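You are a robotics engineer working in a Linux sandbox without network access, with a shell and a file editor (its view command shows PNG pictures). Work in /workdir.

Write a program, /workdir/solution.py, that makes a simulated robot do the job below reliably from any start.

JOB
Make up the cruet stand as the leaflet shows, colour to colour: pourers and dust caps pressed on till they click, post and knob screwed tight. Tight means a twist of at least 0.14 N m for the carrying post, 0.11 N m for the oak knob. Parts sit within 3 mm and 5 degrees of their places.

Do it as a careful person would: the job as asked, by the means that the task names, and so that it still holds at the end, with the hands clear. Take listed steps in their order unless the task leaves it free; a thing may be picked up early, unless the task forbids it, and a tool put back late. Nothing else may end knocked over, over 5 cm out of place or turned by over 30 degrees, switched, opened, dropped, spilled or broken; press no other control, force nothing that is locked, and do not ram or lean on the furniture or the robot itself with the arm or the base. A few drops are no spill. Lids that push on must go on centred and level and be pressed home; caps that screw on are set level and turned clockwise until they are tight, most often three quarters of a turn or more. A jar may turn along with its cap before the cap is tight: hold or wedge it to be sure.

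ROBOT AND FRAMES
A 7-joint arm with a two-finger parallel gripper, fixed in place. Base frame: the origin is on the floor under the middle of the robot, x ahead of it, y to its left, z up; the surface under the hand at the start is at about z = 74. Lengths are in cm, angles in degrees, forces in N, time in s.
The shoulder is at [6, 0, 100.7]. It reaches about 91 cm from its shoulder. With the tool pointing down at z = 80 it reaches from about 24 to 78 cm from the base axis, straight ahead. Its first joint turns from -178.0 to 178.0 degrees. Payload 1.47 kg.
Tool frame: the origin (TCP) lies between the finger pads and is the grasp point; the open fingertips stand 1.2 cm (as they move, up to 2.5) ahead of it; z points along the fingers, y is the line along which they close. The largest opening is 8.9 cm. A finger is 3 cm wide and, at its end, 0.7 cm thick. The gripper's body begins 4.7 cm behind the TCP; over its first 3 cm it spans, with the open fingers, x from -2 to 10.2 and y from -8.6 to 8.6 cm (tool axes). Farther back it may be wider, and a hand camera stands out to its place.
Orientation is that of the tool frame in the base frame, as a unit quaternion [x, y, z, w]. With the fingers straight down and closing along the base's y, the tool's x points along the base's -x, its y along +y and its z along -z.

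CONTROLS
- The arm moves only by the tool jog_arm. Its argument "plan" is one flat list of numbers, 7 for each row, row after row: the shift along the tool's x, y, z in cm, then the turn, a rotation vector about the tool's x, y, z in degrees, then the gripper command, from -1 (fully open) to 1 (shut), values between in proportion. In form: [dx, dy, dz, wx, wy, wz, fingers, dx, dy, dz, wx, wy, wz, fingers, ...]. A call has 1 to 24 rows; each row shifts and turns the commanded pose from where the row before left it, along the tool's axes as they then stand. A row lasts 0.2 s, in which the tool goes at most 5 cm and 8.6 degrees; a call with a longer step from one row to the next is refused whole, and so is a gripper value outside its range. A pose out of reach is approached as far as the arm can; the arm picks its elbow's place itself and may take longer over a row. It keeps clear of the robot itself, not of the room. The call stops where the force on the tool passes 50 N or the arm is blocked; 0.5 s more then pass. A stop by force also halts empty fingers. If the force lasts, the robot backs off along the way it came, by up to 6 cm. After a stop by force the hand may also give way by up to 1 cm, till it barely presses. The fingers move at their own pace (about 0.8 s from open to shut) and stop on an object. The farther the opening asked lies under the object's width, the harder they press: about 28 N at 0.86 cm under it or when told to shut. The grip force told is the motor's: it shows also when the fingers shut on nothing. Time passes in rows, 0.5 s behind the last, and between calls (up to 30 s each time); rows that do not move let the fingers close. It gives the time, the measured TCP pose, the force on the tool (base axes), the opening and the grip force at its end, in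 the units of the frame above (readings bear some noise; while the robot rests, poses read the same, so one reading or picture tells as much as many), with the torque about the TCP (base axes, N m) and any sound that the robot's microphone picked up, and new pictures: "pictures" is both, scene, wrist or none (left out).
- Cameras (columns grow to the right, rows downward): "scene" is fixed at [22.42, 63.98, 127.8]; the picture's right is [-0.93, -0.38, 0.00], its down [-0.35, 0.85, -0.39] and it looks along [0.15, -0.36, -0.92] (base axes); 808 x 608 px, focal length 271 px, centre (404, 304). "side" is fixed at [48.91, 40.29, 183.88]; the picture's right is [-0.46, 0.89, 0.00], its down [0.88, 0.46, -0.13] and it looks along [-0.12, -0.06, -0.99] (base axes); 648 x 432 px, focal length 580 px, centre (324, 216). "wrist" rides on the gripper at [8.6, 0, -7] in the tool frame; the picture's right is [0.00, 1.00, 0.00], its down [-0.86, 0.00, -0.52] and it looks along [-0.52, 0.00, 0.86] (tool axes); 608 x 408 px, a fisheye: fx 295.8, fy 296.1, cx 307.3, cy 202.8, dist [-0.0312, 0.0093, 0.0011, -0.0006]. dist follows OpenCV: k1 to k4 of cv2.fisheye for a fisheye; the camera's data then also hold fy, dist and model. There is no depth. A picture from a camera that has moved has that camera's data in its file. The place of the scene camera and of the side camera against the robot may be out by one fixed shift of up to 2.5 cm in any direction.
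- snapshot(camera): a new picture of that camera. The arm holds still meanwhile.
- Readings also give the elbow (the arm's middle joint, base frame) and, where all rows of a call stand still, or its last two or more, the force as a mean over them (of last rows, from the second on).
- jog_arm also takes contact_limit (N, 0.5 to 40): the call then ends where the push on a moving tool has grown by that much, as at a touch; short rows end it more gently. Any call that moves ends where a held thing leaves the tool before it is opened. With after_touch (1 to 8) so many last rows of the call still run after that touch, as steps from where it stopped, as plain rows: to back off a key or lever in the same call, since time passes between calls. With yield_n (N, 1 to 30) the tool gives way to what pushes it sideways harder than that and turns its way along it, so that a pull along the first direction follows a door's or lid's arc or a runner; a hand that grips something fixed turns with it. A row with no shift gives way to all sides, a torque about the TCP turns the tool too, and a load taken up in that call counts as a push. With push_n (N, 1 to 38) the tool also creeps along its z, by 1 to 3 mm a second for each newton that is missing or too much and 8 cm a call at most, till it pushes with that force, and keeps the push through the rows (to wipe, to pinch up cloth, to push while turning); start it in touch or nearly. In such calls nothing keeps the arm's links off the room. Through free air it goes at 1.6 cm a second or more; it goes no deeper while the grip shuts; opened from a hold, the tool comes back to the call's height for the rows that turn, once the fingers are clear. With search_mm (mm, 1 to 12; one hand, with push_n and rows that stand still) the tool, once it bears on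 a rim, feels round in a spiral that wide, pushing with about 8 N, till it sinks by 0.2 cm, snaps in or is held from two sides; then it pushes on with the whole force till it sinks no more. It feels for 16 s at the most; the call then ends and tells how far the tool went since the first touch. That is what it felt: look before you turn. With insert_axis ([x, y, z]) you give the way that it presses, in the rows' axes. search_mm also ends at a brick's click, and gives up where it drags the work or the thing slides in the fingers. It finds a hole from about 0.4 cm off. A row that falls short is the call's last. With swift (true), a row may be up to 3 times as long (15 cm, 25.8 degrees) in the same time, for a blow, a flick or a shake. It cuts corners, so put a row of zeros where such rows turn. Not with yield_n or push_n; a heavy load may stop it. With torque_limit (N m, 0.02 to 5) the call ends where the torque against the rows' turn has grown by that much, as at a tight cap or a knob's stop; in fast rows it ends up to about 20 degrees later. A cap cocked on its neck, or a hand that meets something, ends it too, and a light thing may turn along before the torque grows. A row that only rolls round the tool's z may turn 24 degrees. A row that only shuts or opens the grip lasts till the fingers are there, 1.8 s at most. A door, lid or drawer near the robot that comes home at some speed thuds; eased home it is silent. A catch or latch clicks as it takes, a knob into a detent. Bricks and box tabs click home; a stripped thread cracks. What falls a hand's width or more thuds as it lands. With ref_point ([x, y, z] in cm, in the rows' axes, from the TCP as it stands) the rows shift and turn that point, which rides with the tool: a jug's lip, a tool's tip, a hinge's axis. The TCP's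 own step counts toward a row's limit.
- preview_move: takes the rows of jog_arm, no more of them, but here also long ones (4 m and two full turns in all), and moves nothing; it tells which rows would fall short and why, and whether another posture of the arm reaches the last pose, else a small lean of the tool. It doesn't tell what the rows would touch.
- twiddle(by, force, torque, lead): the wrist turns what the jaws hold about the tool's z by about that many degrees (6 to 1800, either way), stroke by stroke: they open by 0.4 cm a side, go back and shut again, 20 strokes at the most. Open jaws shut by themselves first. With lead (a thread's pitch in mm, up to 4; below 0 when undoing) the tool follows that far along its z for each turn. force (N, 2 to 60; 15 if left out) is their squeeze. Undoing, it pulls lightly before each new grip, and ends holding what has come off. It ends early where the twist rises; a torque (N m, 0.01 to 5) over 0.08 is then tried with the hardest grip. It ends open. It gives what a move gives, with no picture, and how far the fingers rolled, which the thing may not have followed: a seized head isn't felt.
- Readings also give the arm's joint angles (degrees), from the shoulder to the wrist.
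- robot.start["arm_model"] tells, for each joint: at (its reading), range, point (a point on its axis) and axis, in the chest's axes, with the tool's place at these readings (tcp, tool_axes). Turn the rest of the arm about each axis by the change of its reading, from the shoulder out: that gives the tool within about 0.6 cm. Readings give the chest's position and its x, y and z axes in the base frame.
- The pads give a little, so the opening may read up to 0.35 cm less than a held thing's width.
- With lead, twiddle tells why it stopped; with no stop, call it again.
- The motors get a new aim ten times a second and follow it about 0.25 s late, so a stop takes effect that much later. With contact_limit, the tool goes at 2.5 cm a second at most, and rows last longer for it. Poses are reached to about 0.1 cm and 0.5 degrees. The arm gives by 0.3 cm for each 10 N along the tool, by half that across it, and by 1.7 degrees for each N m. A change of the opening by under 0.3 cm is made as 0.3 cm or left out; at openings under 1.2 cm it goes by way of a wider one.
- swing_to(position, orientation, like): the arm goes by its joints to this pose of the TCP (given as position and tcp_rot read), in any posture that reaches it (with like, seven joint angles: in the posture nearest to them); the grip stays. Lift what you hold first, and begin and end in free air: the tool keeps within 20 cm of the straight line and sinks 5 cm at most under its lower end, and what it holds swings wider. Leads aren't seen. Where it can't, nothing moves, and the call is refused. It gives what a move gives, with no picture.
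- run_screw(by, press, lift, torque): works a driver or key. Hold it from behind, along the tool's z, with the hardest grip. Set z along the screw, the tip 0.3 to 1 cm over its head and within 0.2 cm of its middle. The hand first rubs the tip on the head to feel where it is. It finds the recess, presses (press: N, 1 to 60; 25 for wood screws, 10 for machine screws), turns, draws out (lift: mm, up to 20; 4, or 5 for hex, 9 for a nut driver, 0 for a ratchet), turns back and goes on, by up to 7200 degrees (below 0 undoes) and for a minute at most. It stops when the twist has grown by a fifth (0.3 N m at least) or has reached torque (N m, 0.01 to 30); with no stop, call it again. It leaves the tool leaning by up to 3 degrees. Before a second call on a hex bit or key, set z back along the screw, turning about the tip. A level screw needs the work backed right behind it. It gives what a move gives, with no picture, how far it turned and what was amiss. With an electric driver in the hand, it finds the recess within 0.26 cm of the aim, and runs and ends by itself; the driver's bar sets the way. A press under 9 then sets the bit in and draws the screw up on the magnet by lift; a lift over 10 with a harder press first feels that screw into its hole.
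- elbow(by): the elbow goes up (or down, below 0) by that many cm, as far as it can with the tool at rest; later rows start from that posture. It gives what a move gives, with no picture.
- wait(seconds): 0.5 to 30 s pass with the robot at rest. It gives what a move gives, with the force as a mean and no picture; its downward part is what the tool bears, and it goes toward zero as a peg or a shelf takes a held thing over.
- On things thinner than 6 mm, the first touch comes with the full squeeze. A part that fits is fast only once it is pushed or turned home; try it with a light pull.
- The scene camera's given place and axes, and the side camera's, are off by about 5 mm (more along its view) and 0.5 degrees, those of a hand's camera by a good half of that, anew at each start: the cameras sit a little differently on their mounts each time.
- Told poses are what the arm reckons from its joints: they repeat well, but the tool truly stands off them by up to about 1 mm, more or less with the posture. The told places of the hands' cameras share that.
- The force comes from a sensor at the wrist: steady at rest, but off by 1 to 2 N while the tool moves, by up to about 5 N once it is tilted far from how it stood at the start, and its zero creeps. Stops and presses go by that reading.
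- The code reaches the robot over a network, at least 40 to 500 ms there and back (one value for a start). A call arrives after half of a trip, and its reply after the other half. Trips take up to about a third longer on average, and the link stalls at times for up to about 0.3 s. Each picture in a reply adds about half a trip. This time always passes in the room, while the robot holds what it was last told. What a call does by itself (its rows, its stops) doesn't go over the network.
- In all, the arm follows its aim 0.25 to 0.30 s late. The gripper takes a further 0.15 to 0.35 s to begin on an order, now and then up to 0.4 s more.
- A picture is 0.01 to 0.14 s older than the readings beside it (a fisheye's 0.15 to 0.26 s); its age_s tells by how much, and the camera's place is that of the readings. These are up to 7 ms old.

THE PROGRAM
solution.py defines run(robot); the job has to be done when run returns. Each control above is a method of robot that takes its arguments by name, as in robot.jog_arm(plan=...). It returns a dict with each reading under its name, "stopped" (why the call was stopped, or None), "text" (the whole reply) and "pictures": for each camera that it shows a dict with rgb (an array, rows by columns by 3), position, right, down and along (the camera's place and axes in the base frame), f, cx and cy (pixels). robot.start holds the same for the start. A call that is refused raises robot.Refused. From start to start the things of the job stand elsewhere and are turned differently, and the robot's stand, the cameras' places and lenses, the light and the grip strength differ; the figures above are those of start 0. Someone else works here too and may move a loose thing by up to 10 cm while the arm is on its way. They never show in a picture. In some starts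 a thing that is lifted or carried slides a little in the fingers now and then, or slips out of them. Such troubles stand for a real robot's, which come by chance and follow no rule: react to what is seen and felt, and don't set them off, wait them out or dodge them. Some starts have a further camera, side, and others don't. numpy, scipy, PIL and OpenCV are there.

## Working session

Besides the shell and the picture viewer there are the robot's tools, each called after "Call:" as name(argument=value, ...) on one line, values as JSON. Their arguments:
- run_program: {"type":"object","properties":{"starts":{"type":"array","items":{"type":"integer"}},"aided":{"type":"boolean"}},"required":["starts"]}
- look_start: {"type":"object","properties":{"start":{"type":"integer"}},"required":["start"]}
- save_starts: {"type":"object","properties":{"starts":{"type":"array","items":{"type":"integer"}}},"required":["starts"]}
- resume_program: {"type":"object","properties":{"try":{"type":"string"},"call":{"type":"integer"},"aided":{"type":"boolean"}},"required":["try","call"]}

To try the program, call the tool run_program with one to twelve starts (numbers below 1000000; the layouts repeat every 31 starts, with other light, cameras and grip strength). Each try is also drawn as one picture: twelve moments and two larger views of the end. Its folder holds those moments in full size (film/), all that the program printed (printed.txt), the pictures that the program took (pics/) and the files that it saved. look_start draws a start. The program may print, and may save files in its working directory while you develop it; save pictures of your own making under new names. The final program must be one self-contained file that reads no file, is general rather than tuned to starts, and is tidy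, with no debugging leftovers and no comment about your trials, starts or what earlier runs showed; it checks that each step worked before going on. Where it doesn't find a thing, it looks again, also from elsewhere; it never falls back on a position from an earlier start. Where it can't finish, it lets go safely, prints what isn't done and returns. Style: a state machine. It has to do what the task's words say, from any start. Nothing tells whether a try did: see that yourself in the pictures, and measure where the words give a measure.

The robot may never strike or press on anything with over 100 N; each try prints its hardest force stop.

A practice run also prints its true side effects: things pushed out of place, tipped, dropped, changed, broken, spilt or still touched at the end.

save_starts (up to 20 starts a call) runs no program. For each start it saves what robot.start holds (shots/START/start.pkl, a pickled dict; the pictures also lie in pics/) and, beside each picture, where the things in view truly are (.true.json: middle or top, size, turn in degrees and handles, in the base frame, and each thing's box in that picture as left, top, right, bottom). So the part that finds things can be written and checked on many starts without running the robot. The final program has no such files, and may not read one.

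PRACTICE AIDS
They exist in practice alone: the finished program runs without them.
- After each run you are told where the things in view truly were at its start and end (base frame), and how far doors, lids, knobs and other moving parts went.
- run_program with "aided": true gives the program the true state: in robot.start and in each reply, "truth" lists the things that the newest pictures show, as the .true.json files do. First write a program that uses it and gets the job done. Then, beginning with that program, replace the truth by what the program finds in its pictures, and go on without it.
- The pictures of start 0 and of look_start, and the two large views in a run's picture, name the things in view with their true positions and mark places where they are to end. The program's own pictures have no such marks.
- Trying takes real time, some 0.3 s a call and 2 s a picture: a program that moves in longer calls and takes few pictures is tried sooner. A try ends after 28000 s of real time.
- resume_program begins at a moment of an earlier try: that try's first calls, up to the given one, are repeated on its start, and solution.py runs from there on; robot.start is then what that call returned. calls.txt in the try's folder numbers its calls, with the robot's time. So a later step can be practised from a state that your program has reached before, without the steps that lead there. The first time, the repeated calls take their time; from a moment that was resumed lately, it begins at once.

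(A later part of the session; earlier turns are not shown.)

```bash
cd /workdir; cat src/h_job.py
```

```text
# ---------------------------------------------------------------- the job

HOPS = sorted((0.14 * np.array([i + j % 2 / 2, 0.87 * j]) for i in range(-4, 5) for j in range(-2, 3)),
              key=lambda hop: math.hypot(hop[0] / 1.4, hop[1]))[:21]


class Job:
    """The state machine. Each state is a method that returns the next one."""

    def __init__(self, robot):
        self.robot, self.arm, self.table = robot, Arm(robot), Table()
        self.planner = Planner(self.table)
        self.part = self.pick = self.grip = self.twist = self.target = None
        self.offsets = {}
        self.tries = Counter()

    def run(self):
        state = self.survey
        while state:
            try:
                state = state()
            except Slipped:
                state = self.slipped
            except (Trouble, self.robot.Refused) as trouble:
                if isinstance(trouble, Stuck) and len(self.planner.barred) < 20:
                    state = {self.take: self.approach, self.insert: self.carry}.get(state, state)
                else:
                    print(f"Stopping: {trouble}")
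                    state = None if state == self.finish else self.finish
        for part in self.table.parts:
            if not part.fitted:
                print(f"Not done: {part}")

    def count(self, what, limit):
        """Counts another go at something with the present part."""
        self.tries[self.part, what] += 1
        if self.tries[self.part, what] > limit:
            raise Trouble(f"{self.part}: too many goes to {what}")
        return self.tries[self.part, what]

    # ---- moving

    def space(self):
        if self.table.held:
            return self.table.space(self.grip.width, self.grip.balls)
        return self.table.space(max(self.arm.width, (1 - self.arm.fingers) * OPEN / 2))

    def move(self, goal, **options):
        """Goes to a pose by a clear way, low if it carries something; tells whether it got there."""
        arm, held = self.arm, self.table.held
        ways = (self.space().way(arm.pose, goal, 0.1 if held else 0.0, margin) for margin in (2.0, 1.0, 0.5))
        way = next(filter(None, ways), None)
        arrived = way is not None and arm.follow(way, 3.0 if held else 4.5, rest=2, **options)
        self.feel()
        if way is not None and arm.reply["stopped"]:
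            arm.rise(5)
        return arrived

    def set_elbow(self, right=False):
        """Changes the arm's posture, high above the table."""
        point = at_height(SHOULDER + 56 * heading(min(azimuth(self.arm.pose), 92)), 108)
        if not self.move(pose_at(point, *self.arm.pose[3:]) if self.table.held else pose_at(point)):
            self.arm.rise(max(106 - self.arm.position[2], 0))
        self.arm.swing_elbow(right)
        self.feel()

    def face(self, point):
        """Brings the elbow to where it belongs for work at a point."""
        right = azimuth(point) > MAST_AZIMUTH
        if right != self.arm.elbow_right or (not right and abs(self.arm.joints[2]) > 35):
            self.set_elbow(right)

    def travel(self, goal, **options):
        """Goes to a pose, in another posture if the present one doesn't reach it."""
        for go in range(3):
            if self.move(goal, **options):
                return
            if go == 2 or not self.arm.fell_short:
                break
            self.set_elbow(azimuth(goal) > 75 and not self.arm.elbow_right)
        self.planner.bar(goal)
        raise Stuck("the arm doesn't get to where it has to go")

    # ---- looking

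    def look_from(self, pose):
        self.travel(pose, pictures="wrist")
        return self.arm.look()

    def vantage(self, pose, point, margin=MARGIN):
        """This pose, or one higher or further back, from which the camera sees a point at a slant."""
        back = -heading(azimuth(pose) - pose[3])
        poses = np.array([pose_at(pose[:3] + shift * back + up * UP, *pose[3:])
                          for up in (0, 4, 8, 12, 17, 22) for shift in range(0, 17, 2)])
        sight = point - poses[:, :3] - tool_axes(poses) @ CAMERA
        x, _, z = np.einsum("ni,nij->jn", sight, tool_axes(poses))
        good = (np.hypot(*sight.T[:2]) > 5.5) & (-z < x) & (x < 0.05 * z) & (self.space().room(poses) > margin)
        return poses[good.argmax()]

    def look_at(self, point, twists=(-120, -40, 40, 120)):
        """Pictures of a point from several sides, each taken when it is asked for. A held cruet stays upright."""
        pitches = [self.grip.pitch] if self.table.held and self.part.kind is CRUET else [0, 30]
        for twist in twists:
            over = point + 11 * UP - 2 * heading(azimuth(point) - twist)
            poses = np.array([self.vantage(pose_at(over, twist, pitch), point, 2.5) for pitch in pitches])
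            for pose in poses[self.space().room(poses) > 2.5][:1]:
                if self.move(pose, pictures="wrist"):
                    yield self.arm.look()

    def look_round(self, middle, shift=0):
        """Pictures of the whole work place, from above all that stands there."""
        views = []
        self.arm.set_fingers(OPEN, now=False)
        for angle, radius, pitch in ((0, 46, 35), (32, 46, 35), (28, 35, 15), (-8, 35, 15), (-42, 35, 15), (-32, 46, 35)):
            angle += middle + shift
            beyond = max(angle - MAST_AZIMUTH, 0)
            point = SHOULDER + (radius + shift / 3) * heading(angle - beyond)
            self.arm.follow([pose_at(at_height(point, 108), -1.5 * beyond, pitch)], 4.5, rest=2, pictures="wrist")
            if self.arm.reply["stopped"]:
                raise Trouble(f"the arm was stopped: {self.arm.reply['stopped']}")
            views.append(self.arm.look())
        return [views[i] for i in (0, 1, 5, 2, 3, 4)]

    def see_held(self, view):
        """Whether the part lies in the fingers as it was taken. Its middle also shows where the camera sits."""
        arm, kind = self.arm, self.part.kind
        if not kind.shape or (kind.shape.painted and gap(view.origin, self.held_foot()) < 7):
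            return True
        tilt, yaw = self.grip.pitch - arm.pose[4], bearing(arm.axes[:, 1]) + 90

        def scene(p):
            waist = arm.position + arm.axes @ (self.grip.waist + p[:3])
            return [self.part.at(waist - kind.waist * tipped(tilt + p[3], yaw)[:, 2], tilt + p[3], yaw).item(view)]

        change, (found,) = settle(scene, np.zeros(4), [0.4, 0.1, 0.6, 6], (10, 6, 3, 2))
        if found > 0.45:
            arm.fix = arm.fix - [0.6 * change[1], 0, 0, 0, 0, 0]
            view.correct(arm.fix)
        return found > 0.2 * kind.likeness

    def aim(self, view):
        """Where the part's foot has to go, by the base and what already stands in its well."""
        target = self.table.place_for(self.part)
        below = [p for p in self.table.column(self.part) if p.fitted]
        if not below:
            return target
        guide = below[-1] if below[-1].kind is POURER else below[0]
        if guide.kind is not POST:
            seen, found = locate(guide, [view], 0.2)
            if found[0] > 0.7 * guide.kind.likeness:
                guide.adopt(seen)
        return at_height(guide.foot, target[2])

    def sits(self, views):
        """Whether the pictures show a cruet or a collar down in its place."""
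        part = self.part
        seen, found = locate(part, views, 0.3, 0.5)
        return found.max() > 0.6 * part.kind.likeness and abs(seen.foot - part.foot).max() < 0.45

    # ---- holding

    def held_foot(self):
        return self.arm.position + self.arm.axes @ self.grip.foot

    def feel(self):
        """Makes sure that what the hand holds is still there."""
        left = "left the tool" in str(self.arm.reply.get("stopped"))
        if self.table.held and (left or abs(self.arm.width - self.grip.width) > 0.28):
            raise Slipped

    def let_go(self, slack=SLACK):
        """Opens the fingers and draws back for a look."""
        kind = self.part.kind
        self.arm.ease()
        self.arm.set_fingers(max(kind.width + slack, self.arm.width))
        self.table.held = None
        self.arm.follow([drawn_back(self.arm.pose, kind)], 2.0, rest=2, pictures="wrist")
        return self.arm.look()

    def set_down(self):
        """Lowers the part until it touches, and lets go."""
        self.arm.follow([raised(self.arm.pose, 0.05 - over_table(self.arm.pose))], 0.25, contact_limit=3)
        self.let_go()

    # ---- states

    def survey(self):
        """Finds the base, the leaflet and the parts, and how the camera sits on the hand."""
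        arm, table = self.arm, self.table
        guesses = [spot_base(View(picture)) for picture in self.robot.start["pictures"].values()]
        middles = [azimuth(guess) for guess in guesses if guess is not None][:1]
        arm.follow([pose_at(at_height(SHOULDER + 38 * heading(azimuth(arm.pose)), 112), arm.pose[3])])
        for middle in middles + [azimuth(arm.pose) + 40, 90]:
            arm.follow([pose_at(at_height(SHOULDER + 52 * heading(min(middle, 92)), 110))], 4.5)
            arm.swing_elbow()
            views = self.look_round(middle)
            guesses = [guess for guess in map(spot_base, views) if guess is not None]
            if guesses and abs(azimuth(guesses[0]) - middle) > 20:
                views = self.look_round(azimuth(guesses[0]))
            if guesses:
                break
        else:
            raise Trouble("the base wasn't found")
        table.base, arm.fix, _ = calibrate(views, guesses[0])
        table.leaflet = spot_leaflet(views[:3], table.base)
        table.identify(views)
        table.fence(12.5)
        views += self.look_at(at_height(table.base, BASE_TOP))
        table.base, arm.fix, _ = calibrate(views, table.base)
        for view in views:
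            view.correct(arm.fix)
        for part in table.parts:
            part.foot = None
        table.identify(views)
        table.fence(12.5)
        table.homes = [at_height(place, TABLE) for place in (table.base, *(p.foot for p in table.parts)) if place is not None]
        return self.choose

    def search(self):
        """Looks over the whole work place for the part, from other places each time."""
        part, table = self.part, self.table
        go = self.count("find it", 7)
        self.set_elbow()
        views = self.look_round(azimuth(table.base), (0, 12, -9, 6, -4, 9, -12)[go - 1])
        for view in views:
            table.update(view)
        table.identify(views)
        if part.foot is None and not part.astray and go > 1:
            table.see_astray(part, views)
        table.fence(8)
        return self.inspect if part.astray and part.foot is not None else self.choose

    def inspect(self):
        """Looks from several sides at where the part should be, to see where and how it rests."""
        part, table = self.part, self.table
        self.count("see how it rests", 12)
        expected, placed = replace(part), table.at_place(part)
        self.face(part.waist)
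        self.arm.set_fingers(OPEN, now=False)
        views = list(self.look_at(part.waist))
        if views and placed and part.kind in (CRUET, COLLAR) and self.sits(views):
            part.fitted = True
            return self.choose
        undisturbed = views and not (placed or part.astray) and table.confirm(part, views)
        seen = undisturbed or table.see_astray(part, views, part.waist)
        if seen and (gap(part.waist, expected.waist) > 0.8 or part.kind is not table.due()):
            return self.choose
        if seen or placed or (part.astray and not part.shape):
            self.pick = self.planner.pick(part)
            return self.take
        part.foot = None
        return self.search

    def choose(self):
        """Takes up the next step of the leaflet, beginning with the part that is easiest to get at."""
        due = self.table.due()
        if due is None:
            return self.finish
        for self.part in self.table.parts:
            if self.part.foot is None and (self.part.kind is due or self.tries[self.part, "find it"] < 2):
                return self.search
        self.part = min(self.table.waiting(due), key=lambda part: self.planner.pick(part).cost)
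        return self.approach

    def approach(self):
        """Goes over the part and sees that it is still there."""
        part, table = self.part, self.table
        self.count("reach it", 14)
        expected, self.pick = replace(part), self.planner.pick(part)
        if self.pick.cost == np.inf:
            raise Trouble(f"no room to take {part}")
        self.face(part.waist)
        self.arm.set_fingers(self.pick.opening, now=False)
        pose = drawn_back(self.pick.pose(part), part.kind)
        view = self.look_from(self.vantage(pose, part.foot + 6 * UP) if part.kind is CRUET else pose)
        table.update(view)
        table.fence(8)
        if not table.confirm(part, [view]):
            return self.inspect
        self.pick.twist -= part.lies * wrap(part.yaw - expected.yaw)
        return self.approach if gap(part.waist, expected.waist) > 0.8 else self.take

    def take(self):
        """Grips the part and lifts it clear."""
        arm, part, pick = self.arm, self.part, self.pick
        if pick.cost == np.inf:
            raise Trouble(f"no room to take {part}")
        pose = pick.pose(part)
        back = drawn_back(pose, part.kind)
        arm.set_fingers(pick.opening, now=False)
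        if np.any(abs(arm.pose - back) > (1.2, 1.2, 1.2, 12, 3)):
            self.travel(back)
        if arm.follow([back, pose], 2.0, contact_limit=5) or arm.pose[2] < pose[2] + 0.4:
            arm.trim(pose, within=0.07)
            arm.set_fingers(0)
        if abs(arm.width - pick.grip.width) > 0.3:
            self.let_go(pick.opening - part.kind.width)
            self.count("grip it", 8)
            if self.table.at_place(part):
                part.foot, part.astray = at_height(part.foot, TABLE), True
            part.astray = not part.racked
            return self.inspect
        self.grip = replace(pick.grip, waist=(part.waist - arm.position) @ arm.axes * [1, 0, 1],
                            pitch=arm.pose[4] + pick.grip.tilt, width=arm.width)
        self.table.held, self.twist = part, pick.twist
        if part.kind.torque and self.table.at_place(part) and arm.tug(0.7, arm.push):
            return self.screw
        arm.rise(part.lift)
        self.feel()
        return self.carry

    def carry(self):
        """Brings the part over its place, and looks at both."""
        part, table = self.part, self.table
        self.count("bring it", 14)
        cost, self.twist = self.planner.fit(part, self.grip, self.twist)
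        if cost == np.inf:
            return self.park
        place = table.place_for(part)
        well = at_height(place, BASE_TOP)
        views = self.look_at(well, (self.twist, -120, -40, 40, 120))
        if abs(self.grip.pitch) < 18:
            over = self.grip.pose(at_height(place, part.kind.entry + 2), self.twist)
            views = itertools.chain([self.look_from(over)], views)
        for view in views:
            if not self.see_held(view):
                self.grip.sure = False
                return self.park
            table.update(view)
            if table.see_base(view):
                break
        else:
            raise Trouble("the base wasn't found")
        if gap(table.place_for(part), place) > 0.8:
            return self.carry
        self.target = self.aim(view)
        return self.insert

    def insert(self):
        """Lowers the part into its place; if it stands on a rim, tries again a little to the side."""
        arm, part, kind = self.arm, self.part, self.part.kind
        over = self.grip.pose(at_height(self.target, kind.entry + 2), self.twist)
        if np.any(abs(arm.pose - over) > (1.2, 1.2, 1.2, 5, 3)):
            self.travel(over)
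        across = np.array([unit(arm.axes[:, 0] * [1, 1, 0]), arm.axes[:, 1]])
        habit, level, free = (kind.name, round(self.grip.pitch / 30)), kind.entry + 0.3, arm.push
        for hop in HOPS:
            offset = self.offsets.get(habit, 0) + hop
            above = self.grip.pose(at_height(self.target + offset @ across, level), self.twist)
            if arm.follow([above], 1.0, rest=1, contact_limit=4):
                arm.trim(above, self.grip.foot)
            arm.heard = ""
            steps = [0.07] * 10 + [(kind.entry - kind.seat + 0.2) / 14] * 14
            touched = not arm.jog([[*-step * UP @ arm.axes, 0, 0, 0] for step in steps], contact_limit=2.5)
            self.feel()
            if not touched:
                break
            reached = self.held_foot()[2]
            level = max(level, reached + 0.35)
            if reached < kind.seat + 0.6 * (kind.entry - kind.seat) or arm.tug(level - reached, free):
                self.offsets[habit] = offset - 0.3 * hop
                part.adopt(part.at(self.target))
                part.astray = False
                return self.screw if kind.torque else self.press if kind.clicks else self.check
        arm.rise(over[2] - arm.pose[2])
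        return self.carry if self.count("get it in", 5) % 2 else self.park

    def press(self):
        """Pushes the part home as it is held."""
        return self.check if self.arm.bear_down(0.8 * self.arm.reply["gripper_force"]) else self.push

    def push(self):
        """Pushes the part home with the shut fingers on its top."""
        arm, kind = self.arm, self.part.kind
        if self.table.held:
            self.let_go()
        top = self.planner.pushing(self.part, at_height(self.target, kind.seat + kind.length), arm.pose[3])
        if top is None:
            return self.inspect
        arm.set_fingers(0, now=False)
        self.travel(raised(top, 3.0))
        arm.trim(raised(top, 3.0))
        arm.follow([raised(top, -0.5)], 0.3, contact_limit=4)
        if arm.bear_down(32) or (arm.push > 32 and abs(arm.position[2] - top[2]) < 0.5):
            return self.check
        self.let_go()
        return self.inspect

    def screw(self):
        """Takes the part squarely and turns it until it is tight."""
        arm, kind = self.arm, self.part.kind
        arm.ease()
        arm.set_fingers(kind.width + 1.0)
        self.table.held = None
        pose = Grip.planned(kind).pose(at_height(self.part.foot, kind.seat + kind.turns * kind.lead / 10), arm.pose[3])
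        arm.follow([pose], 1.0, rest=1)
        arm.trim(pose)
        rolled = 0
        for _ in range(4):
            reply = arm.take(self.robot.twiddle(by=1200, force=15, torque=kind.torque, lead=kind.lead))
            rolled += reply["fingers rolled"]
            if "torque asked for" in reply["text"]:
                if rolled > 0.6 * 360 * kind.turns:
                    self.target = at_height(arm.position, kind.seat)
                    return self.check
                # Tight so soon, it is cocked on its thread.
                arm.take(self.robot.twiddle(by=-rolled - 360, force=30, lead=-kind.lead))
                break
        self.count("screw it tight", 3)
        self.let_go()
        return self.inspect

    def check(self):
        """Lets go and sees that the part sits in its place, unless a click or the twist has told so."""
        part = self.part
        view = self.let_go()
        part.foot = at_height(self.target, part.kind.seat)
        part.fitted = part.kind not in (CRUET, COLLAR) or self.sits([view])
        if not part.fitted:
            return self.inspect
        self.table.update(view)
        return self.choose

    def park(self):
        """Sets the part down on a clear spot, to take it again with a better grip."""
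        part = self.part
        self.count("set it down", 8)
        pose, rest = self.planner.parking(part, self.grip)
        self.travel(raised(pose, 1.5 if self.grip.sure else 5.0))
        self.set_down()
        part.adopt(rest)
        part.astray = True
        return self.inspect

    def slipped(self):
        """Finds out whether the part has only moved in the fingers or has left them."""
        arm, part = self.arm, self.part
        self.count("keep hold of it", 8)
        arm.jog([np.zeros(6)] * 3)
        if arm.width > 0.4:
            self.grip.sure, self.grip.width = False, arm.width
            arm.rise(3)
            return self.park
        self.table.held = None
        place = self.table.place_for(part)
        part.adopt(part.at(place if gap(self.held_foot(), place) < 1.5 else at_height(self.held_foot(), TABLE)))
        part.astray = not self.table.at_place(part)
        arm.set_fingers(part.kind.width + SLACK)
        arm.rise(5)
        return self.inspect

    def finish(self):
        """Sets down what the hand holds and takes it clear of everything."""
        arm = self.arm
        if self.table.held:
            with suppress(Slipped, Trouble):
                self.move(raised(self.planner.parking(self.part, self.grip)[0], 5.0))
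            self.set_down()
        home = pose_at(at_height(SHOULDER + 38 * heading(azimuth(arm.pose)), 112), arm.pose[3])
        if self.table.leaflet is None or not self.move(home):
            arm.rise(max(home[2] - arm.position[2], 0))


def run(robot):
    Job(robot).run()
```

```bash
cd /workdir; cat src/b_vision.py src/e_table.py
```

```text
# ---------------------------------------------------------------- pictures

# Hue at which a tint begins, is full, begins to fade and ends; least saturation.
TINTS = {
    "red": ((-24, -14, 11, 19), 0.38),
    "wood": ((12, 21, 35, 40), 0.26),
    "yellow": ((30, 35, 56, 66), 0.38),
    "green": ((66, 82, 135, 155), 0.24),
    "blue": ((190, 205, 240, 255), 0.28),
}


class View:
    """A picture of the hand camera, balanced so that the table is white."""

    def __init__(self, picture, fix=np.zeros(6)):
        self.told_axes = np.array([picture[k] for k in ("right", "down", "along")], float).T
        self.told_origin = np.array(picture["position"], float)
        self.focal = np.array([picture["f"], picture.get("fy", picture["f"])], float)
        self.centre = np.array([picture["cx"], picture["cy"]], float)
        self.dist = picture.get("dist") if picture.get("model") == "fisheye" else None
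        self.correct(fix)
        rgb = np.asarray(picture["rgb"], np.float32)[..., :3]
        some = rgb[::4, ::4].reshape(-1, 3)
        high, low = some.max(1), some.min(1)
        pale = some[(high > 90) & (high < 252) & (high - low < 0.27 * high)]
        if len(pale) > 200:
            white = np.median(pale[pale.max(1) >= np.percentile(pale.max(1), 30)], axis=0)
        else:
            white = np.full(3, 200, np.float32)
        self.rgb = cv2.GaussianBlur(rgb / white, (0, 0), 0.6)
        hue, self.saturation, self.value = cv2.split(cv2.cvtColor(self.rgb, cv2.COLOR_RGB2HSV))
        self.hue = (hue + 60) % 360 - 60
        self.maps = {}

    def correct(self, fix):
        """Applies the camera's shift and turn on its mount."""
        self.origin = self.told_origin + self.told_axes @ fix[:3]
        self.axes = self.told_axes @ turn(fix[3:])

    def _bend(self, angle):
        k, s = self.dist, angle * angle
        return 1 + s * (k[0] + s * (k[1] + s * (k[2] + s * k[3])))

    def project(self, points):
        d = (points - self.origin) @ self.axes
        if self.dist is None:
            return self.centre + self.focal * d[..., :2] / np.maximum(d[..., 2:], 1e-3)
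        off = np.maximum(np.hypot(d[..., :1], d[..., 1:2]), 1e-9)
        angle = np.minimum(np.arctan2(off, d[..., 2:]), 1.7)
        return self.centre + self.focal * d[..., :2] * angle * self._bend(angle) / off

    def ray(self, pixels):
        flat = (np.asarray(pixels, float) - self.centre) / self.focal
        if self.dist is None:
            return unit(np.concatenate([flat, np.ones_like(flat[..., :1])], -1)) @ self.axes.T
        angle = bent = np.linalg.norm(flat, axis=-1, keepdims=True)
        for _ in range(5):
            angle = bent / self._bend(angle)
        return np.concatenate([unit(flat) * np.sin(angle), np.cos(angle)], -1) @ self.axes.T

    def hit(self, pixels, z):
        """Where the pixels' rays meet the level z; far away for rays that don't."""
        d = self.ray(pixels)
        return self.origin + d * (self.origin[2] - z) / np.maximum(-d[..., 2:], 1e-3)

    def scale(self, point):
        """Pixels for each cm at a point."""
        return self.focal[0] / np.linalg.norm(point - self.origin)

    def tint(self, name):
        """The saturation of the pixels that have this hue."""
        if name not in self.maps:
            a, b, c, d = TINTS[name][0]
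            window = np.clip(np.minimum((self.hue - a) / (b - a), (d - self.hue) / (d - c)), 0, 1)
            self.maps[name] = self.saturation * window * np.clip((self.value - 0.08) / 0.08, 0, 1)
        return self.maps[name]

    @staticmethod
    def read(image, pixels):
        """Values at an array of pixels with two leading axes; NaN outside the picture."""
        pixels = pixels.astype(np.float32)
        return cv2.remap(image, pixels[..., 0], pixels[..., 1], cv2.INTER_LINEAR, borderValue=(math.nan,) * 3)


class Shape:
    """A round part, by its profile of (radius, height) corners, anticlockwise.

    A profile of two corners is a painted band on a larger body.
    """

    def __init__(self, *profile, count=48):
        self.profile = np.array(profile, float)
        self.painted = len(profile) == 2
        self.middle = self.profile[:, 1].mean()
        self.radius = self.profile[:, 0].max()
        self.around = np.linspace(-math.pi, math.pi, count, endpoint=False)

    def _covered(self, marks, eye):
        """Which marks have the solid itself before or behind them."""
        angle, r, z = marks[:, :3].T
        points = np.stack([r * np.cos(angle), r * np.sin(angle), z], 1)[:, None]
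        sight = points + np.arange(-3, 3, 0.2)[:, None] * unit(points - eye)
        radius = np.interp(sight[..., 2], self.profile[:, 1], self.profile[:, 0], 0, 0)
        return np.any(np.hypot(sight[..., 0], sight[..., 1]) < radius - 0.12, 1)

    def outline(self, eye):
        """Points of the outline seen from eye, with their tangents and outward directions."""
        distance, towards = math.hypot(eye[0], eye[1]), math.atan2(eye[1], eye[0])
        corners, marks = self.profile, []
        steps = np.roll(corners, -1, 0) - corners
        along = unit(steps)
        normal = along[:, ::-1] * [1, -1]
        offset = normal[:, 1] * (eye[2] - corners[:, 1]) - normal[:, 0] * corners[:, 0]
        facing = normal[:, :1] * distance * np.cos(self.around) + offset[:, None] > 0
        for i, (r, z) in enumerate(corners):
            if self.painted:
                rim, out = facing[0], -along[i]
            else:
                rim, out = facing[i] != facing[i - 1], normal[i] + normal[i - 1]
            if r > 0 and (self.painted or np.dot(along[i], normal[i - 1]) < 0):
                marks += [(a, r, z, 1, 0, 0, *out) for a in self.around[rim]]
            if abs(offset[i]) < abs(normal[i, 0]) * distance and not (self.painted and i) and normal[i, 0] > 0:
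                edge = math.acos(-offset[i] / (normal[i, 0] * distance))
                length = np.linalg.norm(steps[i]) * math.sin(math.atan2(distance, abs(eye[2] - z)))
                count = round(length / self.radius * len(self.around) / (2 * math.pi))
                for share, a in itertools.product((np.arange(count) + 0.5) / max(count, 1), (edge, -edge)):
                    marks.append((a, *(corners[i] + share * steps[i]), 0, *along[i], *normal[i]))
        m = np.array(marks).reshape(-1, 8)
        if corners[0, 0] == 0:
            m = m[~self._covered(m, np.array([distance, 0, eye[2]]))]
        c, s = np.cos(m[:, 0] + towards), np.sin(m[:, 0] + towards)
        return (np.stack([m[:, 1] * c, m[:, 1] * s, m[:, 2]], 1),
                np.stack([m[:, 4] * c - m[:, 3] * s, m[:, 4] * s + m[:, 3] * c, m[:, 5]], 1),
                np.stack([m[:, 6] * c, m[:, 6] * s, m[:, 7]], 1))


def find_edges(view, shape, tint, origin, axes, reach):
    """Looks across a shape's outline for where its tint ends.

    Gives the outline's points (in the shape's frame), their normals in the picture,
    the edges found, and for each whether it is a true edge.
    """
    points, tangents, outward = shape.outline((view.origin - origin) @ axes)
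    if not len(points):
        return points, np.zeros((0, 2)), np.zeros((0, 2)), np.zeros(0, bool)
    nudged = np.stack([points, points + 0.01 * tangents, points + 0.01 * outward])
    pixels, ahead, beyond = view.project(nudged @ axes.T + origin)
    normals = unit((ahead - pixels)[:, ::-1] * [1, -1])
    normals *= np.where(np.sum(normals * (beyond - pixels), 1) < 0, -1, 1)[:, None]

    def across(image, offsets):
        return view.read(image, pixels[:, None] + offsets[..., None] * normals[:, None])

    offsets = np.arange(-reach - 1, reach + 1.1, 0.5)
    values = across(view.tint(tint), offsets)
    fall = np.nan_to_num(values[:, :-4] - values[:, 4:])
    best = np.argmax(fall * np.exp(-0.5 * (offsets[2:-2] / (1.3 * reach)) ** 2), 1)
    rows, least = np.arange(len(points)), TINTS[tint][1]
    true = (fall[rows, best] > 0.3 * least) & (values[rows, best] > 0.8 * least)
    # The tint tells which edge it is; the plain colours tell where it lies.
    near = offsets[best + 2, None] + np.arange(-2.5, 3.1, 0.5)
    colours = np.nan_to_num(across(view.rgb, near))
    change = colours[:, 3:] - colours[:, :-3]
    steep = np.einsum("nkc,nc->nk", change, colours[:, 9] - colours[:, 2])
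    weight = np.maximum(steep - 0.6 * steep.max(1, keepdims=True), 1e-9)
    shift = np.sum(weight * (near[:, :-3] + 0.75), 1) / weight.sum(1)
    return points, normals, pixels + shift[:, None] * normals, true


def settle(scene, start, spread, reaches=(6, 3, 2)):
    """Fits parameters so that the outlines of scene(parameters) lie on the edges in the pictures.

    scene gives a list of (view, shape, tint, origin, axes); spread tells how far each parameter
    may be from its start. Returns the parameters and, for each outline, the share that was found.
    """
    start, spread = np.array(start, float), np.array(spread, float)
    values, free = start.copy(), np.flatnonzero(spread)

    def misses(trial):
        return [np.sum((view.project(e[0] @ axes.T + origin) - e[2]) * e[1], 1)
                for (view, _, _, origin, axes), e in zip(scene(trial), edges)]

    for reach in reaches:
        edges = [find_edges(*item, reach) for item in scene(values)]
        true = np.concatenate([e[3] for e in edges])
        miss = np.concatenate(misses(values))
        slope = np.stack([(np.concatenate(misses(values + 0.01 * np.eye(len(values))[i])) - miss) / 0.01
                          for i in free], 1) * spread[free]
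        step, drift = np.zeros(len(free)), ((values - start)[free] / spread[free])
        for width in np.geomspace(reach, max(0.5, reach / 5), 5):
            weight = 0.5 * true / (1 + ((miss + slope @ step) / width) ** 2) ** 2
            step = -np.linalg.solve(slope.T * weight @ slope + np.eye(len(free)), slope.T * weight @ miss + drift)
        values[free] += step * spread[free]
    found = [np.sum(e[3] * np.exp(-(m / 1.2) ** 2)) / max(len(m), 1) for m, e in zip(misses(values), edges)]
    return values, np.array(found)


# ---------------------------------------------------------------- what is on the table

class Table:
    """Where the base, the rack, the leaflet and the parts are, as last seen."""

    def __init__(self):
        self.base = self.rack = self.leaflet = self.held = None
        self.sides = (0.0, 0.0)
        self.homes = []
        self.parts = [Part(POST), *(Part(kind, colour) for kind in (CRUET, COLLAR, POURER, CAP) for colour in COLOURS),
                      Part(KNOB)]

    def of(self, kind, colour=None):
        return next(p for p in self.parts if p.kind is kind and p.colour == colour)

    def waiting(self, *kinds):
        return [p for p in self.parts if p.kind in kinds and not p.fitted and p is not self.held]

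    def due(self):
        """The kind of part that the leaflet asks for next, or None."""
        return next((p.kind for p in self.parts if not p.fitted), None)

    def column(self, part):
        """The part and all others that belong over the same spot of the base."""
        return [p for p in self.parts if p is part or (p.fitted and p.colour == part.colour)]

    def place_for(self, part):
        well = turn(self.base[2] * UP) @ WELLS[part.colour] if part.colour else 0
        return at_height(self.base, part.kind.seat) + well

    def at_place(self, part):
        place = self.place_for(part)
        return gap(part.foot, place) < 1.5 and part.foot[2] > place[2] - 0.5

    def furniture(self, sunk=0.0):
        """The blocks of the base and the rack."""
        blocks = [block(self.base, 0, BASE_TOP - sunk, (8.7, 8.7), self.base[2])]
        if self.rack is not None:
            blocks.append(block(self.rack + 9.5 * heading(self.rack[2]), 0, 77.1 - sunk, (12.1, 2.8), self.rack[2]))
        return blocks

    def blocks(self, skip=(), sunk=0.0):
        return self.furniture(sunk) + [block for p in self.parts if p.foot is not None and p not in (self.held, *skip)
                                       for block in p.blocks()]

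    def walls(self, points):
        """From each point to the leaflet or the wall behind it."""
        foot, angle = self.leaflet
        depth, aside = (points - foot) @ heading(angle), (points - foot) @ heading(angle + 90)
        before = ((points[..., 2] - TABLE) * LEAFLET_SLOPE - depth) / math.hypot(1, LEAFLET_SLOPE)
        sheet = np.hypot(np.maximum(before, 0), np.maximum(abs(aside) - 21.5, 0))
        return np.minimum(sheet, 18 - depth)

    def bounds(self, points):
        """The same, with the two ends of the work place."""
        aside = (points - self.leaflet[0]) @ heading(self.leaflet[1] + 90)
        return np.min([self.walls(points), aside - self.sides[0], self.sides[1] - aside], 0)

    def space(self, width, load=(), skip=(), sunk=0.0):
        return Space(self.blocks(skip, sunk), self.bounds, width, load)

    def shows(self, view, point, skip=()):
        """Whether a point is within reach and no known thing hides it."""
        sight = point + np.arange(0, 25, 0.7)[:, None] * unit(view.origin - point)
        return (20 < gap(point, SHOULDER) < 92 and self.walls(sight[:6]).min() > 0
                and distance(self.blocks(skip), sight).min() > 0)

    def free_spots(self):
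        """Clear spots, best first. They lie between places where parts stood, and so on the table."""
        spots = np.array([a + share * (b - a) for a, b in itertools.combinations(self.homes, 2)
                          for share in (0.25, 0.5, 0.75)])
        clear = np.minimum(distance(self.blocks(), spots), self.bounds(spots))
        inwards = spots @ heading(self.leaflet[1])
        score = (np.minimum(clear, 12) + np.minimum(inwards - inwards.min(), 12)
                 - 0.3 * abs(np.linalg.norm((spots - SHOULDER)[:, :2], axis=1) - 52))
        chosen = []
        for i in np.argsort(-score):
            if clear[i] > 4 and azimuth(spots[i]) < MAST_AZIMUTH and all(gap(spots[i], s) > 6 for s in chosen):
                chosen.append(spots[i])
        return chosen

    def move_base(self, base):
        """Takes the base's new place and, if it has really moved, that of all that stands on it."""
        moved = gap(base, self.base) > 0.4 or abs(wrap(base[2] - self.base[2])) > 3
        for part in self.parts:
            if part.fitted and moved:
                arm = part.foot - at_height(self.base, 0)
                part.foot = at_height(base, 0) + turn((base[2] - self.base[2]) * UP) @ arm
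        self.base = base

    def see_base(self, view):
        """Checks the base's place in a picture; tells whether it was seen."""
        for attempt in range(2):
            guess = spot_base(view) if attempt else self.base
            if guess is not None:
                base, found = settle(lambda p: rings(view, p), guess, [0.5, 0.5, 2], (7, 4, 2) if attempt else (4, 2, 2))
                if np.sort(found)[-3:].mean() > 0.3:
                    self.move_base(base)
                    return True
        return False

    def see_rack(self, views):
        """Finds the rack, and so the post, by the row of pourers; tells whether it was seen."""
        inside = [p for p in self.waiting(POURER, POST) if p.racked]
        pourers = [p for p in inside if p.kind is POURER]

        def slotted(part, rack):
            return part.at(at_height(rack + RACK[part.colour] * heading(rack[2]), part.kind.rest))

        def fit(guess):
            rack, found = settle(lambda r: [slotted(p, r).item(view) for p in pourers for view in views],
                                 guess, [0.4, 0.4, 2], (4, 2))
            return np.sort(found.reshape(len(pourers), -1))[:, -2:].mean(), rack

        score, rack = fit(self.rack) if self.rack is not None and pourers else (0, None)
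        for view in views if score < POURER.likeness else ():
            row = [(RACK[p.colour], seen.foot) for p in pourers
                   for seen, found in spot(p, view, lambda point, _: self.shows(view, point, inside)) if found > 0.25]
            for (a, first), (b, second) in itertools.product(row, row):
                if (b > a or len(pourers) == 1) and abs(gap(first, second) - (b - a)) < 0.6:
                    yaw = bearing(second - first) if b > a else self.rack[2]
                    score, rack = max((score, rack), fit(at_height(first - a * heading(yaw), yaw)), key=lambda f: f[0])
            if score > 1.3 * POURER.likeness:
                break
        if score >= POURER.likeness:
            self.rack = rack
            for part in inside:
                part.adopt(slotted(part, rack))
        return score >= POURER.likeness

    def see_part(self, part, views, near=None):
        """Searches the pictures for a loose part, anywhere or near a point; tells whether it was seen."""
        sightings = []

        def plausible(point, floor):
            return ((near is None or gap(point, near) < 14) and self.shows(view, point, [part])
                    and (floor == TABLE or distance(self.furniture(), at_height(point, TABLE)) == 0)
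                    and (part.astray or all(gap(point, seen.foot) > 0.8 for seen, _ in sightings)))

        for view in views:
            for guess, found in spot(part, view, plausible):
                if found > 0.8 * part.kind.likeness:
                    seen, found = locate(guess, views, 0.3, float(guess.raised))
                    sightings.append((seen, np.sort(found)[-2:].mean()))
        sightings = [(seen, score - 0.01 * max(gap(seen.foot, self.base) - 25, 0)) for seen, score in sightings
                     if score > part.kind.likeness]
        if sightings:
            part.adopt(max(sightings, key=lambda sighting: sighting[1])[0])
        return bool(sightings)

    def see_astray(self, part, views, near=None):
        """The same, for a part that may have fallen."""
        known, part.astray = part.astray, True
        seen = bool(part.shape) and self.see_part(part, views, near)
        part.astray = known or seen
        return seen

    def confirm(self, part, views):
        """Fits a part where it is thought to be; tells whether the pictures show it there."""
        rack_seen = part.racked and self.see_rack(views)
        if not part.shape:
            return rack_seen
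        seen, found = locate(part, views, 0.2 if part.racked else 0.4)
        if found.max() > part.kind.likeness:
            part.adopt(seen)
        return found.max() > part.kind.likeness

    def identify(self, views):
        """Finds the parts whose places aren't known, the large ones first."""
        for kind in (CRUET, POURER, POST, KNOB, COLLAR, CAP):
            for part in self.waiting(kind):
                if part.foot is None and part.racked:
                    self.see_rack(views)
                elif part.foot is None and part.shape:
                    self.see_part(part, views)

    def fence(self, margin):
        """Widens the work place to this margin beyond the outermost parts."""
        foot, angle = self.leaflet
        aside = (np.array([SHOULDER] + [p.foot for p in self.parts if p.foot is not None]) - foot) @ heading(angle + 90)
        self.sides = (min(self.sides[0], aside.min() - margin), max(self.sides[1], aside.max() + margin))

    def update(self, view):
        """Follows the parts that stand on the table in a new picture."""
        unseen = []
        for part in self.waiting(CRUET, KNOB, COLLAR, CAP):
            if part.foot is not None and not part.astray:
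                seen, found = locate(part, [view])
                if found[0] <= part.kind.likeness:
                    unseen.append(part)
                elif np.linalg.norm(seen.foot - view.origin) < 30 or gap(seen.foot, part.foot) > 0.5:
                    part.adopt(seen)
        for part in unseen:
            self.see_part(part, [view], part.foot)
```

```bash
cd /workdir; cat dbg.py hook_slip.py dev.py s.sh build.sh tmp/k5.py ed.py; ls; ls runs 2>/dev/null | tail -30
```

```text
import pickle as _pk
np.set_printoptions(suppress=True,linewidth=200,precision=2)
_L=open('log.txt','w')
def _P(*x): _L.write(' '.join(str(v) for v in x)+'\n'); _L.flush()
_CR={'green':'olive','blue':'rice','red':'wine','yellow':'sunflower'}
_KINDS={k.name:k for k in (POST,CRUET,COLLAR,POURER,CAP,KNOB)}
def _truth(job,p,near,up=UP):
    T=job.arm.reply.get('truth') or []
    key={'post':'carrying post','cruet':f"{_CR.get(p.colour)}",'collar':'collar','pourer':f'{p.colour} pourer','cap':f'{p.colour} dust cap','knob':'oak knob'}[p.kind.name]
    L=[t for t in T if key in t['name']]
    if not L or near is None: return ''
    c=near+p.kind.length/2*up
    t=min(L,key=lambda t:np.linalg.norm(t['centre']-c))
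    d=np.array(t['centre'])-c; tilt=np.degrees(np.arccos(np.clip(up[2],-1,1)))
    return f"err {d} tilt {t['tilt']}"+(' !!' if abs(d).max()>0.3 or abs(t['tilt']-tilt)>3 else '')
_S=[]
def _dump(job,n):
    t=job.table; P=t.parts; ix=lambda p: None if p is None else P.index(p)
    plain=lambda d:{k:v for k,v in d.items() if isinstance(v,(int,float,str,bool,tuple,np.ndarray,np.floating,np.bool_,type(None)))}
    g=lambda x: x and dict(plain(vars(x)),kind=x.kind.name)
    _S.append(dict(time=job.arm.reply['time'],next=n.__name__ if n else None,table=dict(plain(vars(t)),homes=list(t.homes)),held=ix(t.held),part=ix(job.part),
        parts=[plain(vars(p)) for p in P],job=dict(plain(vars(job)),offsets=dict(job.offsets)),grip=g(job.grip),pick=job.pick and dict(plain(vars(job.pick)),grip=g(job.pick.grip)),
        barred=job.planner.barred,arm=dict(elbow_right=job.arm.elbow_right,fix=job.arm.fix,fingers=job.arm.fingers,heard=job.arm.heard),
        tries={(ix(k[0]),k[1]):v for k,v in job.tries.items()}))
    _pk.dump(_S,open('states.pkl','wb'))
def _load(self,S):
    t=self.table; P=t.parts; ob=lambda i: None if i is None else P[i]
    g=lambda d: d and Grip(**dict(d,kind=_KINDS[d['kind']]))
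    vars(t).update(S['table']); vars(self).update(S['job']); vars(self.arm).update(S['arm'])
    for p,d in zip(P,S['parts']): vars(p).update(d)
    t.held=ob(S['held']); self.part=ob(S['part']); self.grip=g(S['grip']); self.planner.barred=S['barred']
    self.pick=S['pick'] and Pick(**dict(S['pick'],grip=g(S['pick']['grip'])))
    self.tries=Counter({(ob(k[0]),k[1]):v for k,v in S['tries'].items()})
    return getattr(self,S['next'])
_NOTE=[]; _LAST=[None]
_settle=settle
def settle(*a,**k):
    _LAST[0]=_settle(*a,**k); return _LAST[0]
def _spy(name,show):
    f=getattr(Job,name)
    def g(self,*a,**k):
        _LAST[0]=None; r=f(self,*a,**k)
        if _LAST[0]: _NOTE.append(f"<{name} {show(self,_LAST[0][0])} {_LAST[0][1]}{'' if r else ' !!'}>")
        return r
    setattr(Job,name,g)
_spy('see_held',lambda j,v:v); _spy('sits',lambda j,v:v[:3]-j.part.waist)
def _wrap(name):
    f=getattr(Job,name)
    def g(self):
        import time as _t
        t0=_t.process_time()
        try: n=f(self)
        except BaseException as e:
            _dump(self,self.slipped if isinstance(e,Slipped) else getattr(self,name)); _P(f"t{self.arm.reply['time']:.1f}",name,self.part,'EXC !!',repr(e),self.arm.pose,self.arm.reply['ft_force'],self.arm.width,*_NOTE); _NOTE.clear(); raise
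        a=self.arm; p=self.part; x=''
        if name=='survey': x=f'fix {a.fix} base {self.table.base} missing {[str(q) for q in self.table.parts if q.foot is None]}'
        if name=='approach': x=f'pitch {self.pick.grip.pitch-self.pick.grip.tilt} twist {self.pick.twist:.0f} cost {self.pick.cost:.1f} '
        if name in('approach','inspect','search','park','slipped') and p.foot is not None and not self.table.held: x+=f'foot {p.foot} '+(f'T{p.tilt} Y{wrap(p.yaw):.0f} ' if p.tilt else '')+_truth(self,p,p.foot,p.up)
        if name in('take','carry','insert','press','slipped') and self.table.held: x=f'w {a.width} g {a.reply["gripper_force"]} F {a.reply["ft_force"]} foot {self.held_foot()} '+_truth(self,p,self.held_foot(),a.axes@self.grip.up)
        if name=='carry' and n.__name__=='insert': x+=f' aim {(self.target-self.table.place_for(p))[:2]} tw {self.twist} P {self.grip.pitch:.0f}'
        if name=='push': x+=f' F {a.reply["ft_force"]} z {a.position[2]}'
        if name=='check': x=_truth(self,p,self.table.place_for(p))
        if name!='choose' or n.__name__!='approach': _P(f"t{a.reply['time']:.1f} {name}>{n.__name__ if n else None} {p} q3 {a.joints[2]:.0f} n{_N[0]} cpu{_t.process_time()-t0:.0f}",x,*_NOTE); _NOTE.clear()
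        _N[0]=0
        _dump(self,n)
        return n
    g.__name__=name; setattr(Job,name,g)
_names=list(vars(Job))
for _n in _names[_names.index('survey'):]:
    if callable(getattr(Job,_n)) and _n[0]!='_': _wrap(_n)
_N=[0,0]
_take=Arm.take
def _t(self,reply):
    _N[0]+=1
    s=str(reply.get('stopped') or '')
    if 'force on the tool changed' in s: _NOTE.append(f"<touch z{reply['position'][2]}>")
    elif s: _NOTE.append(f"<{'' if 'torque asked' in s else '!! '}{s[:110]} {reply['position']} {reply['ft_force']}>")
    if 'out of reach' in reply['text']: _NOTE.append('<!! short '+reply['text'].split('out of reach')[1][36:120].split('\n')[0]+'>')
    if _N[1]==0: _pk.dump({k:v for k,v in reply.items() if k in('position','tcp_rot')},open('start.pkl','wb')); _N[1]=1
    if reply.get('fingers rolled') is not None: _NOTE.append(f"<rolled {reply['fingers rolled']} z{reply['position'][2]}>")
    if reply.get('heard'): _NOTE.append(f"<{reply['heard']}{'' if reply['heard']=='snap' else ' !!'} F{reply['ft_force'][2]} z{reply['position'][2]}>")
    return _take(self,reply)
Arm.take=_t

# test only: parts are let go at a random row of their way; slides are imitated by a wrong belief
_rng=[None]; _plan={}; _JOB=[None]
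_carry=Job.carry
def _c(self):
    p=self.part; _JOB[0]=self
    if _rng[0] is None: _rng[0]=np.random.default_rng(int(abs(self.table.base[0])*10)+_SEED)
    if p not in _plan:
        r=_rng[0]; _plan[p]=r.uniform(0.05,1.15) if r.random()<_DROP.get(p.kind.name,0) else None
        if _plan[p] is None and r.random()<_SLIDE.get(p.kind.name,0):
            d=r.uniform(0.4,1.0); self.grip.waist=self.grip.waist+d*self.grip.up; _P('t0 FAKE-SLIDE',p,round(d,2))
    n=_carry(self)
    if _plan[p] is not None and n.__name__=='insert':
        self.arm.follow([raised(self.arm.pose,-1.2)],1.0); _let(self.arm,[]); self.feel()
    return n
_c.__name__='carry'; Job.carry=_c
_jog=Arm.jog
def _let(arm,rows):
    job=_JOB[0]; p=job.part; _plan[p]=None
    _P('t0 FORCED-SLIP',p,job.held_foot(),'place',job.table.place_for(p))
    arm.set_fingers(arm.width+0.8,now=False); _jog(arm,[np.array(r)*0.3 for r in rows[:2]]+[np.zeros(6)]*3)
    arm.rise(3 if p.kind in(POST,CRUET,POURER) else 1); arm.set_fingers(0)
    if arm.width<0.4: raise Slipped
def _j(self,rows,pictures='none',**o):
    job=_JOB[0]
    if job and job.table.held and _plan.get(job.part) is not None and _plan[job.part]<1 and len(rows)>5:
        k=max(1,int(_plan[job.part]*(len(rows)-2))); _jog(self,list(rows[:k])+[np.zeros(6)]); _let(self,rows[k:]); raise Slipped
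    return _jog(self,rows,pictures,**o)
Arm.jog=_j
import glob,os
from tools import *
for f in sorted(glob.glob('/workdir/src/[a-z]_*.py')): exec(compile(open(f).read(),f,'exec'))
def wrist(run): return sorted(n[:-4] for n in os.listdir(f'/workdir/runs/{run}/pics') if n.endswith('wrist.png'))
def crop(items,k=4,pad=14,size=300,reach=3,tintmap=False):
    view=items[0][0]
    E=[find_edges(*it,reach) for it in items]
    Q=[view.project(e[0]@it[4].T+it[3]) for e,it in zip(E,items)]
    A=np.vstack(Q); c=(A.max(0)+A.min(0))/2; h=(A.max(0)-A.min(0)).max()/2+pad; k=size/2/h
    M=np.array([[k,0,size/2-k*c[0]],[0,k,size/2-k*c[1]]])
    src=np.clip(view.rgb*200,0,255).astype(np.uint8) if not tintmap else np.dstack([np.clip(view.tint(items[0][2])*255,0,255).astype(np.uint8)]*3)
    im=cv2.warpAffine(src,M,(size,size),flags=cv2.INTER_CUBIC)
    for e,q in zip(E,Q):
        for p in q: cv2.circle(im,tuple(np.round(p*k+M[:,2]).astype(int)),1,(255,0,255),-1)
        for p in e[2][e[3]]: cv2.circle(im,tuple(np.round(p*k+M[:,2]).astype(int)),1,(0,255,255),-1)
    return im
def runs(*pre): return sorted((os.path.basename(d) for p in pre for d in glob.glob(f'/workdir/runs/{p}_*')),key=lambda r:int(r.split('start')[1]))
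def num(r): return int(r.split('start')[1])
def tr(r):
    f=f'/workdir/runs/{r}/truth.json'
    L=truth(num(r)%31)+(json.load(open(f)) if os.path.exists(f) else []); out=[]
    for t in L:
        if not any(t['name']==o['name'] and np.abs(np.subtract(t['centre'],o['centre'])).max()<0.3 for o in out): out.append(t)
    return out
def tbase(T):
    b=[t for t in T if 'base' in t['name']][0]; return np.array([*b['centre'][:2],b['yaw']])
np.set_printoptions(suppress=True,linewidth=200)
FIX=pickle.load(open('/workdir/fixes.pkl','rb'))
def views(r): return [View(pic(r,n),FIX[r]) for n in wrist(r) if n[:3]!='000']
CR={'olive oil cruet':'green','rice vinegar cruet':'blue','wine vinegar cruet':'red','sunflower oil cruet':'yellow'}
FIX.update({'003_start0':FIX['008_start0'],'007_start2':FIX['009_start2'],'007_start7':FIX['008_start7']})
def states(r): return pickle.load(open(f'/workdir/runs/{r}/states.pkl','rb'))
def state(r,t):
    S=[s for s in states(r) if s['time']<=t+0.06][-1]; tb=Table(); vars(tb).update(S['table'])
    for p,d in zip(tb.parts,S['parts']): vars(p).update(d)
    tb.held=None if S['held'] is None else tb.parts[S['held']]
    return S,tb
def timed(r):
    """(time, picture name) for the wrist pictures, by matching their order with the log of pictures"""
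    return pickle.load(open(f'/workdir/runs/{r}/looks.pkl','rb'))
def near_pic(r,point,k=0,lo=0):
    L=[]
    for n in wrist(r):
        c=json.load(open(f'/workdir/runs/{r}/pics/{n}.json')); ax=np.array([c['right'],c['down'],c['along']])
        tcp=np.array(c['position'])-8.6*(-0.86*ax[1]-0.52*ax[2])+7*(-0.52*ax[1]+0.86*ax[2])
        if int(n[:3])>=lo and np.linalg.norm(tcp-point)<2.5: L.append(n)
    return L
#!/bin/bash
python sm.py "$@" | sed -E 's/ +/ /g; s/w [0-9.]+ g [0-9.]+ F \[[^]]*\] //; s/<touch z([0-9.]+)>/\1/g' | grep -v 'finish>None'
#!/bin/bash
cd /workdir; cat src/[a-z]_*.py $1 > solution.py; python -c "import ast;ast.parse(open('/workdir/solution.py').read())"; wc -l solution.py
from dev import *
for r,t in (('024_start22',1185.1),('024_start8',1451.5),('024_start26',988.2)):
    S,tb=state(r,t); p=tb.parts[S['part']]; pl=Planner(tb)
    if p.kind is KNOB: p.tilt=71
    for k in range(4):
        pk=pl.pick(p); print(r,p,p.foot.round(1),p.tilt,round(p.yaw),'cost',round(pk.cost,1),pk.grip.waist.round(2),pk.grip.pitch,pk.grip.tilt,pk.grip.sure,pk.twist)
        if pk.cost==np.inf or pl.fit(p,pk.grip)[0]<np.inf: break
        tb.held=p; pose,rest=pl.parking(p,pk.grip); tb.held=None; p.adopt(rest); print('   park',pose.round(1))
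def sub(f,a,b):
    f='/workdir/src/'+f; s=open(f).read(); assert s.count(a)==1,(f,a,s.count(a)); open(f,'w').write(s.replace(a,b))
def part(f,a,b,new):
    f='/workdir/src/'+f; s=open(f).read(); i=s.index(a); j=s.index(b,i) if b else len(s); open(f,'w').write(s[:i]+new+s[j:])
bias.py
build.sh
cal.py
dbg.py
dev.py
dims.py
drops.py
ed.py
exp1.py
exp_drop.py
fix0.npy
fix3.npy
fixes.pkl
held.py
hook_drop.py
hook_slip.py
leaf.py
lib0.py
maps.pkl
mkfix.py
offline.py
p
pics
resume.py
runs
s.sh
shots
sm.py
solution.py
src
src_v1
st2.py
start0
stats.py
t1.py
t2.py
t3.py
t4.py
tmp
tools.py
023_start3
023_start8
024_start22
024_start26
024_start3
024_start8
025_start22
026_start8
027_start31
027_start32
027_start33
027_start34
027_start35
027_start36
027_start37
027_start38
027_start39
027_start40
027_start41
027_start42
028_start33
029_start33
030_start43
030_start44
030_start45
030_start46
030_start47
030_start48
030_start49
030_start50
```

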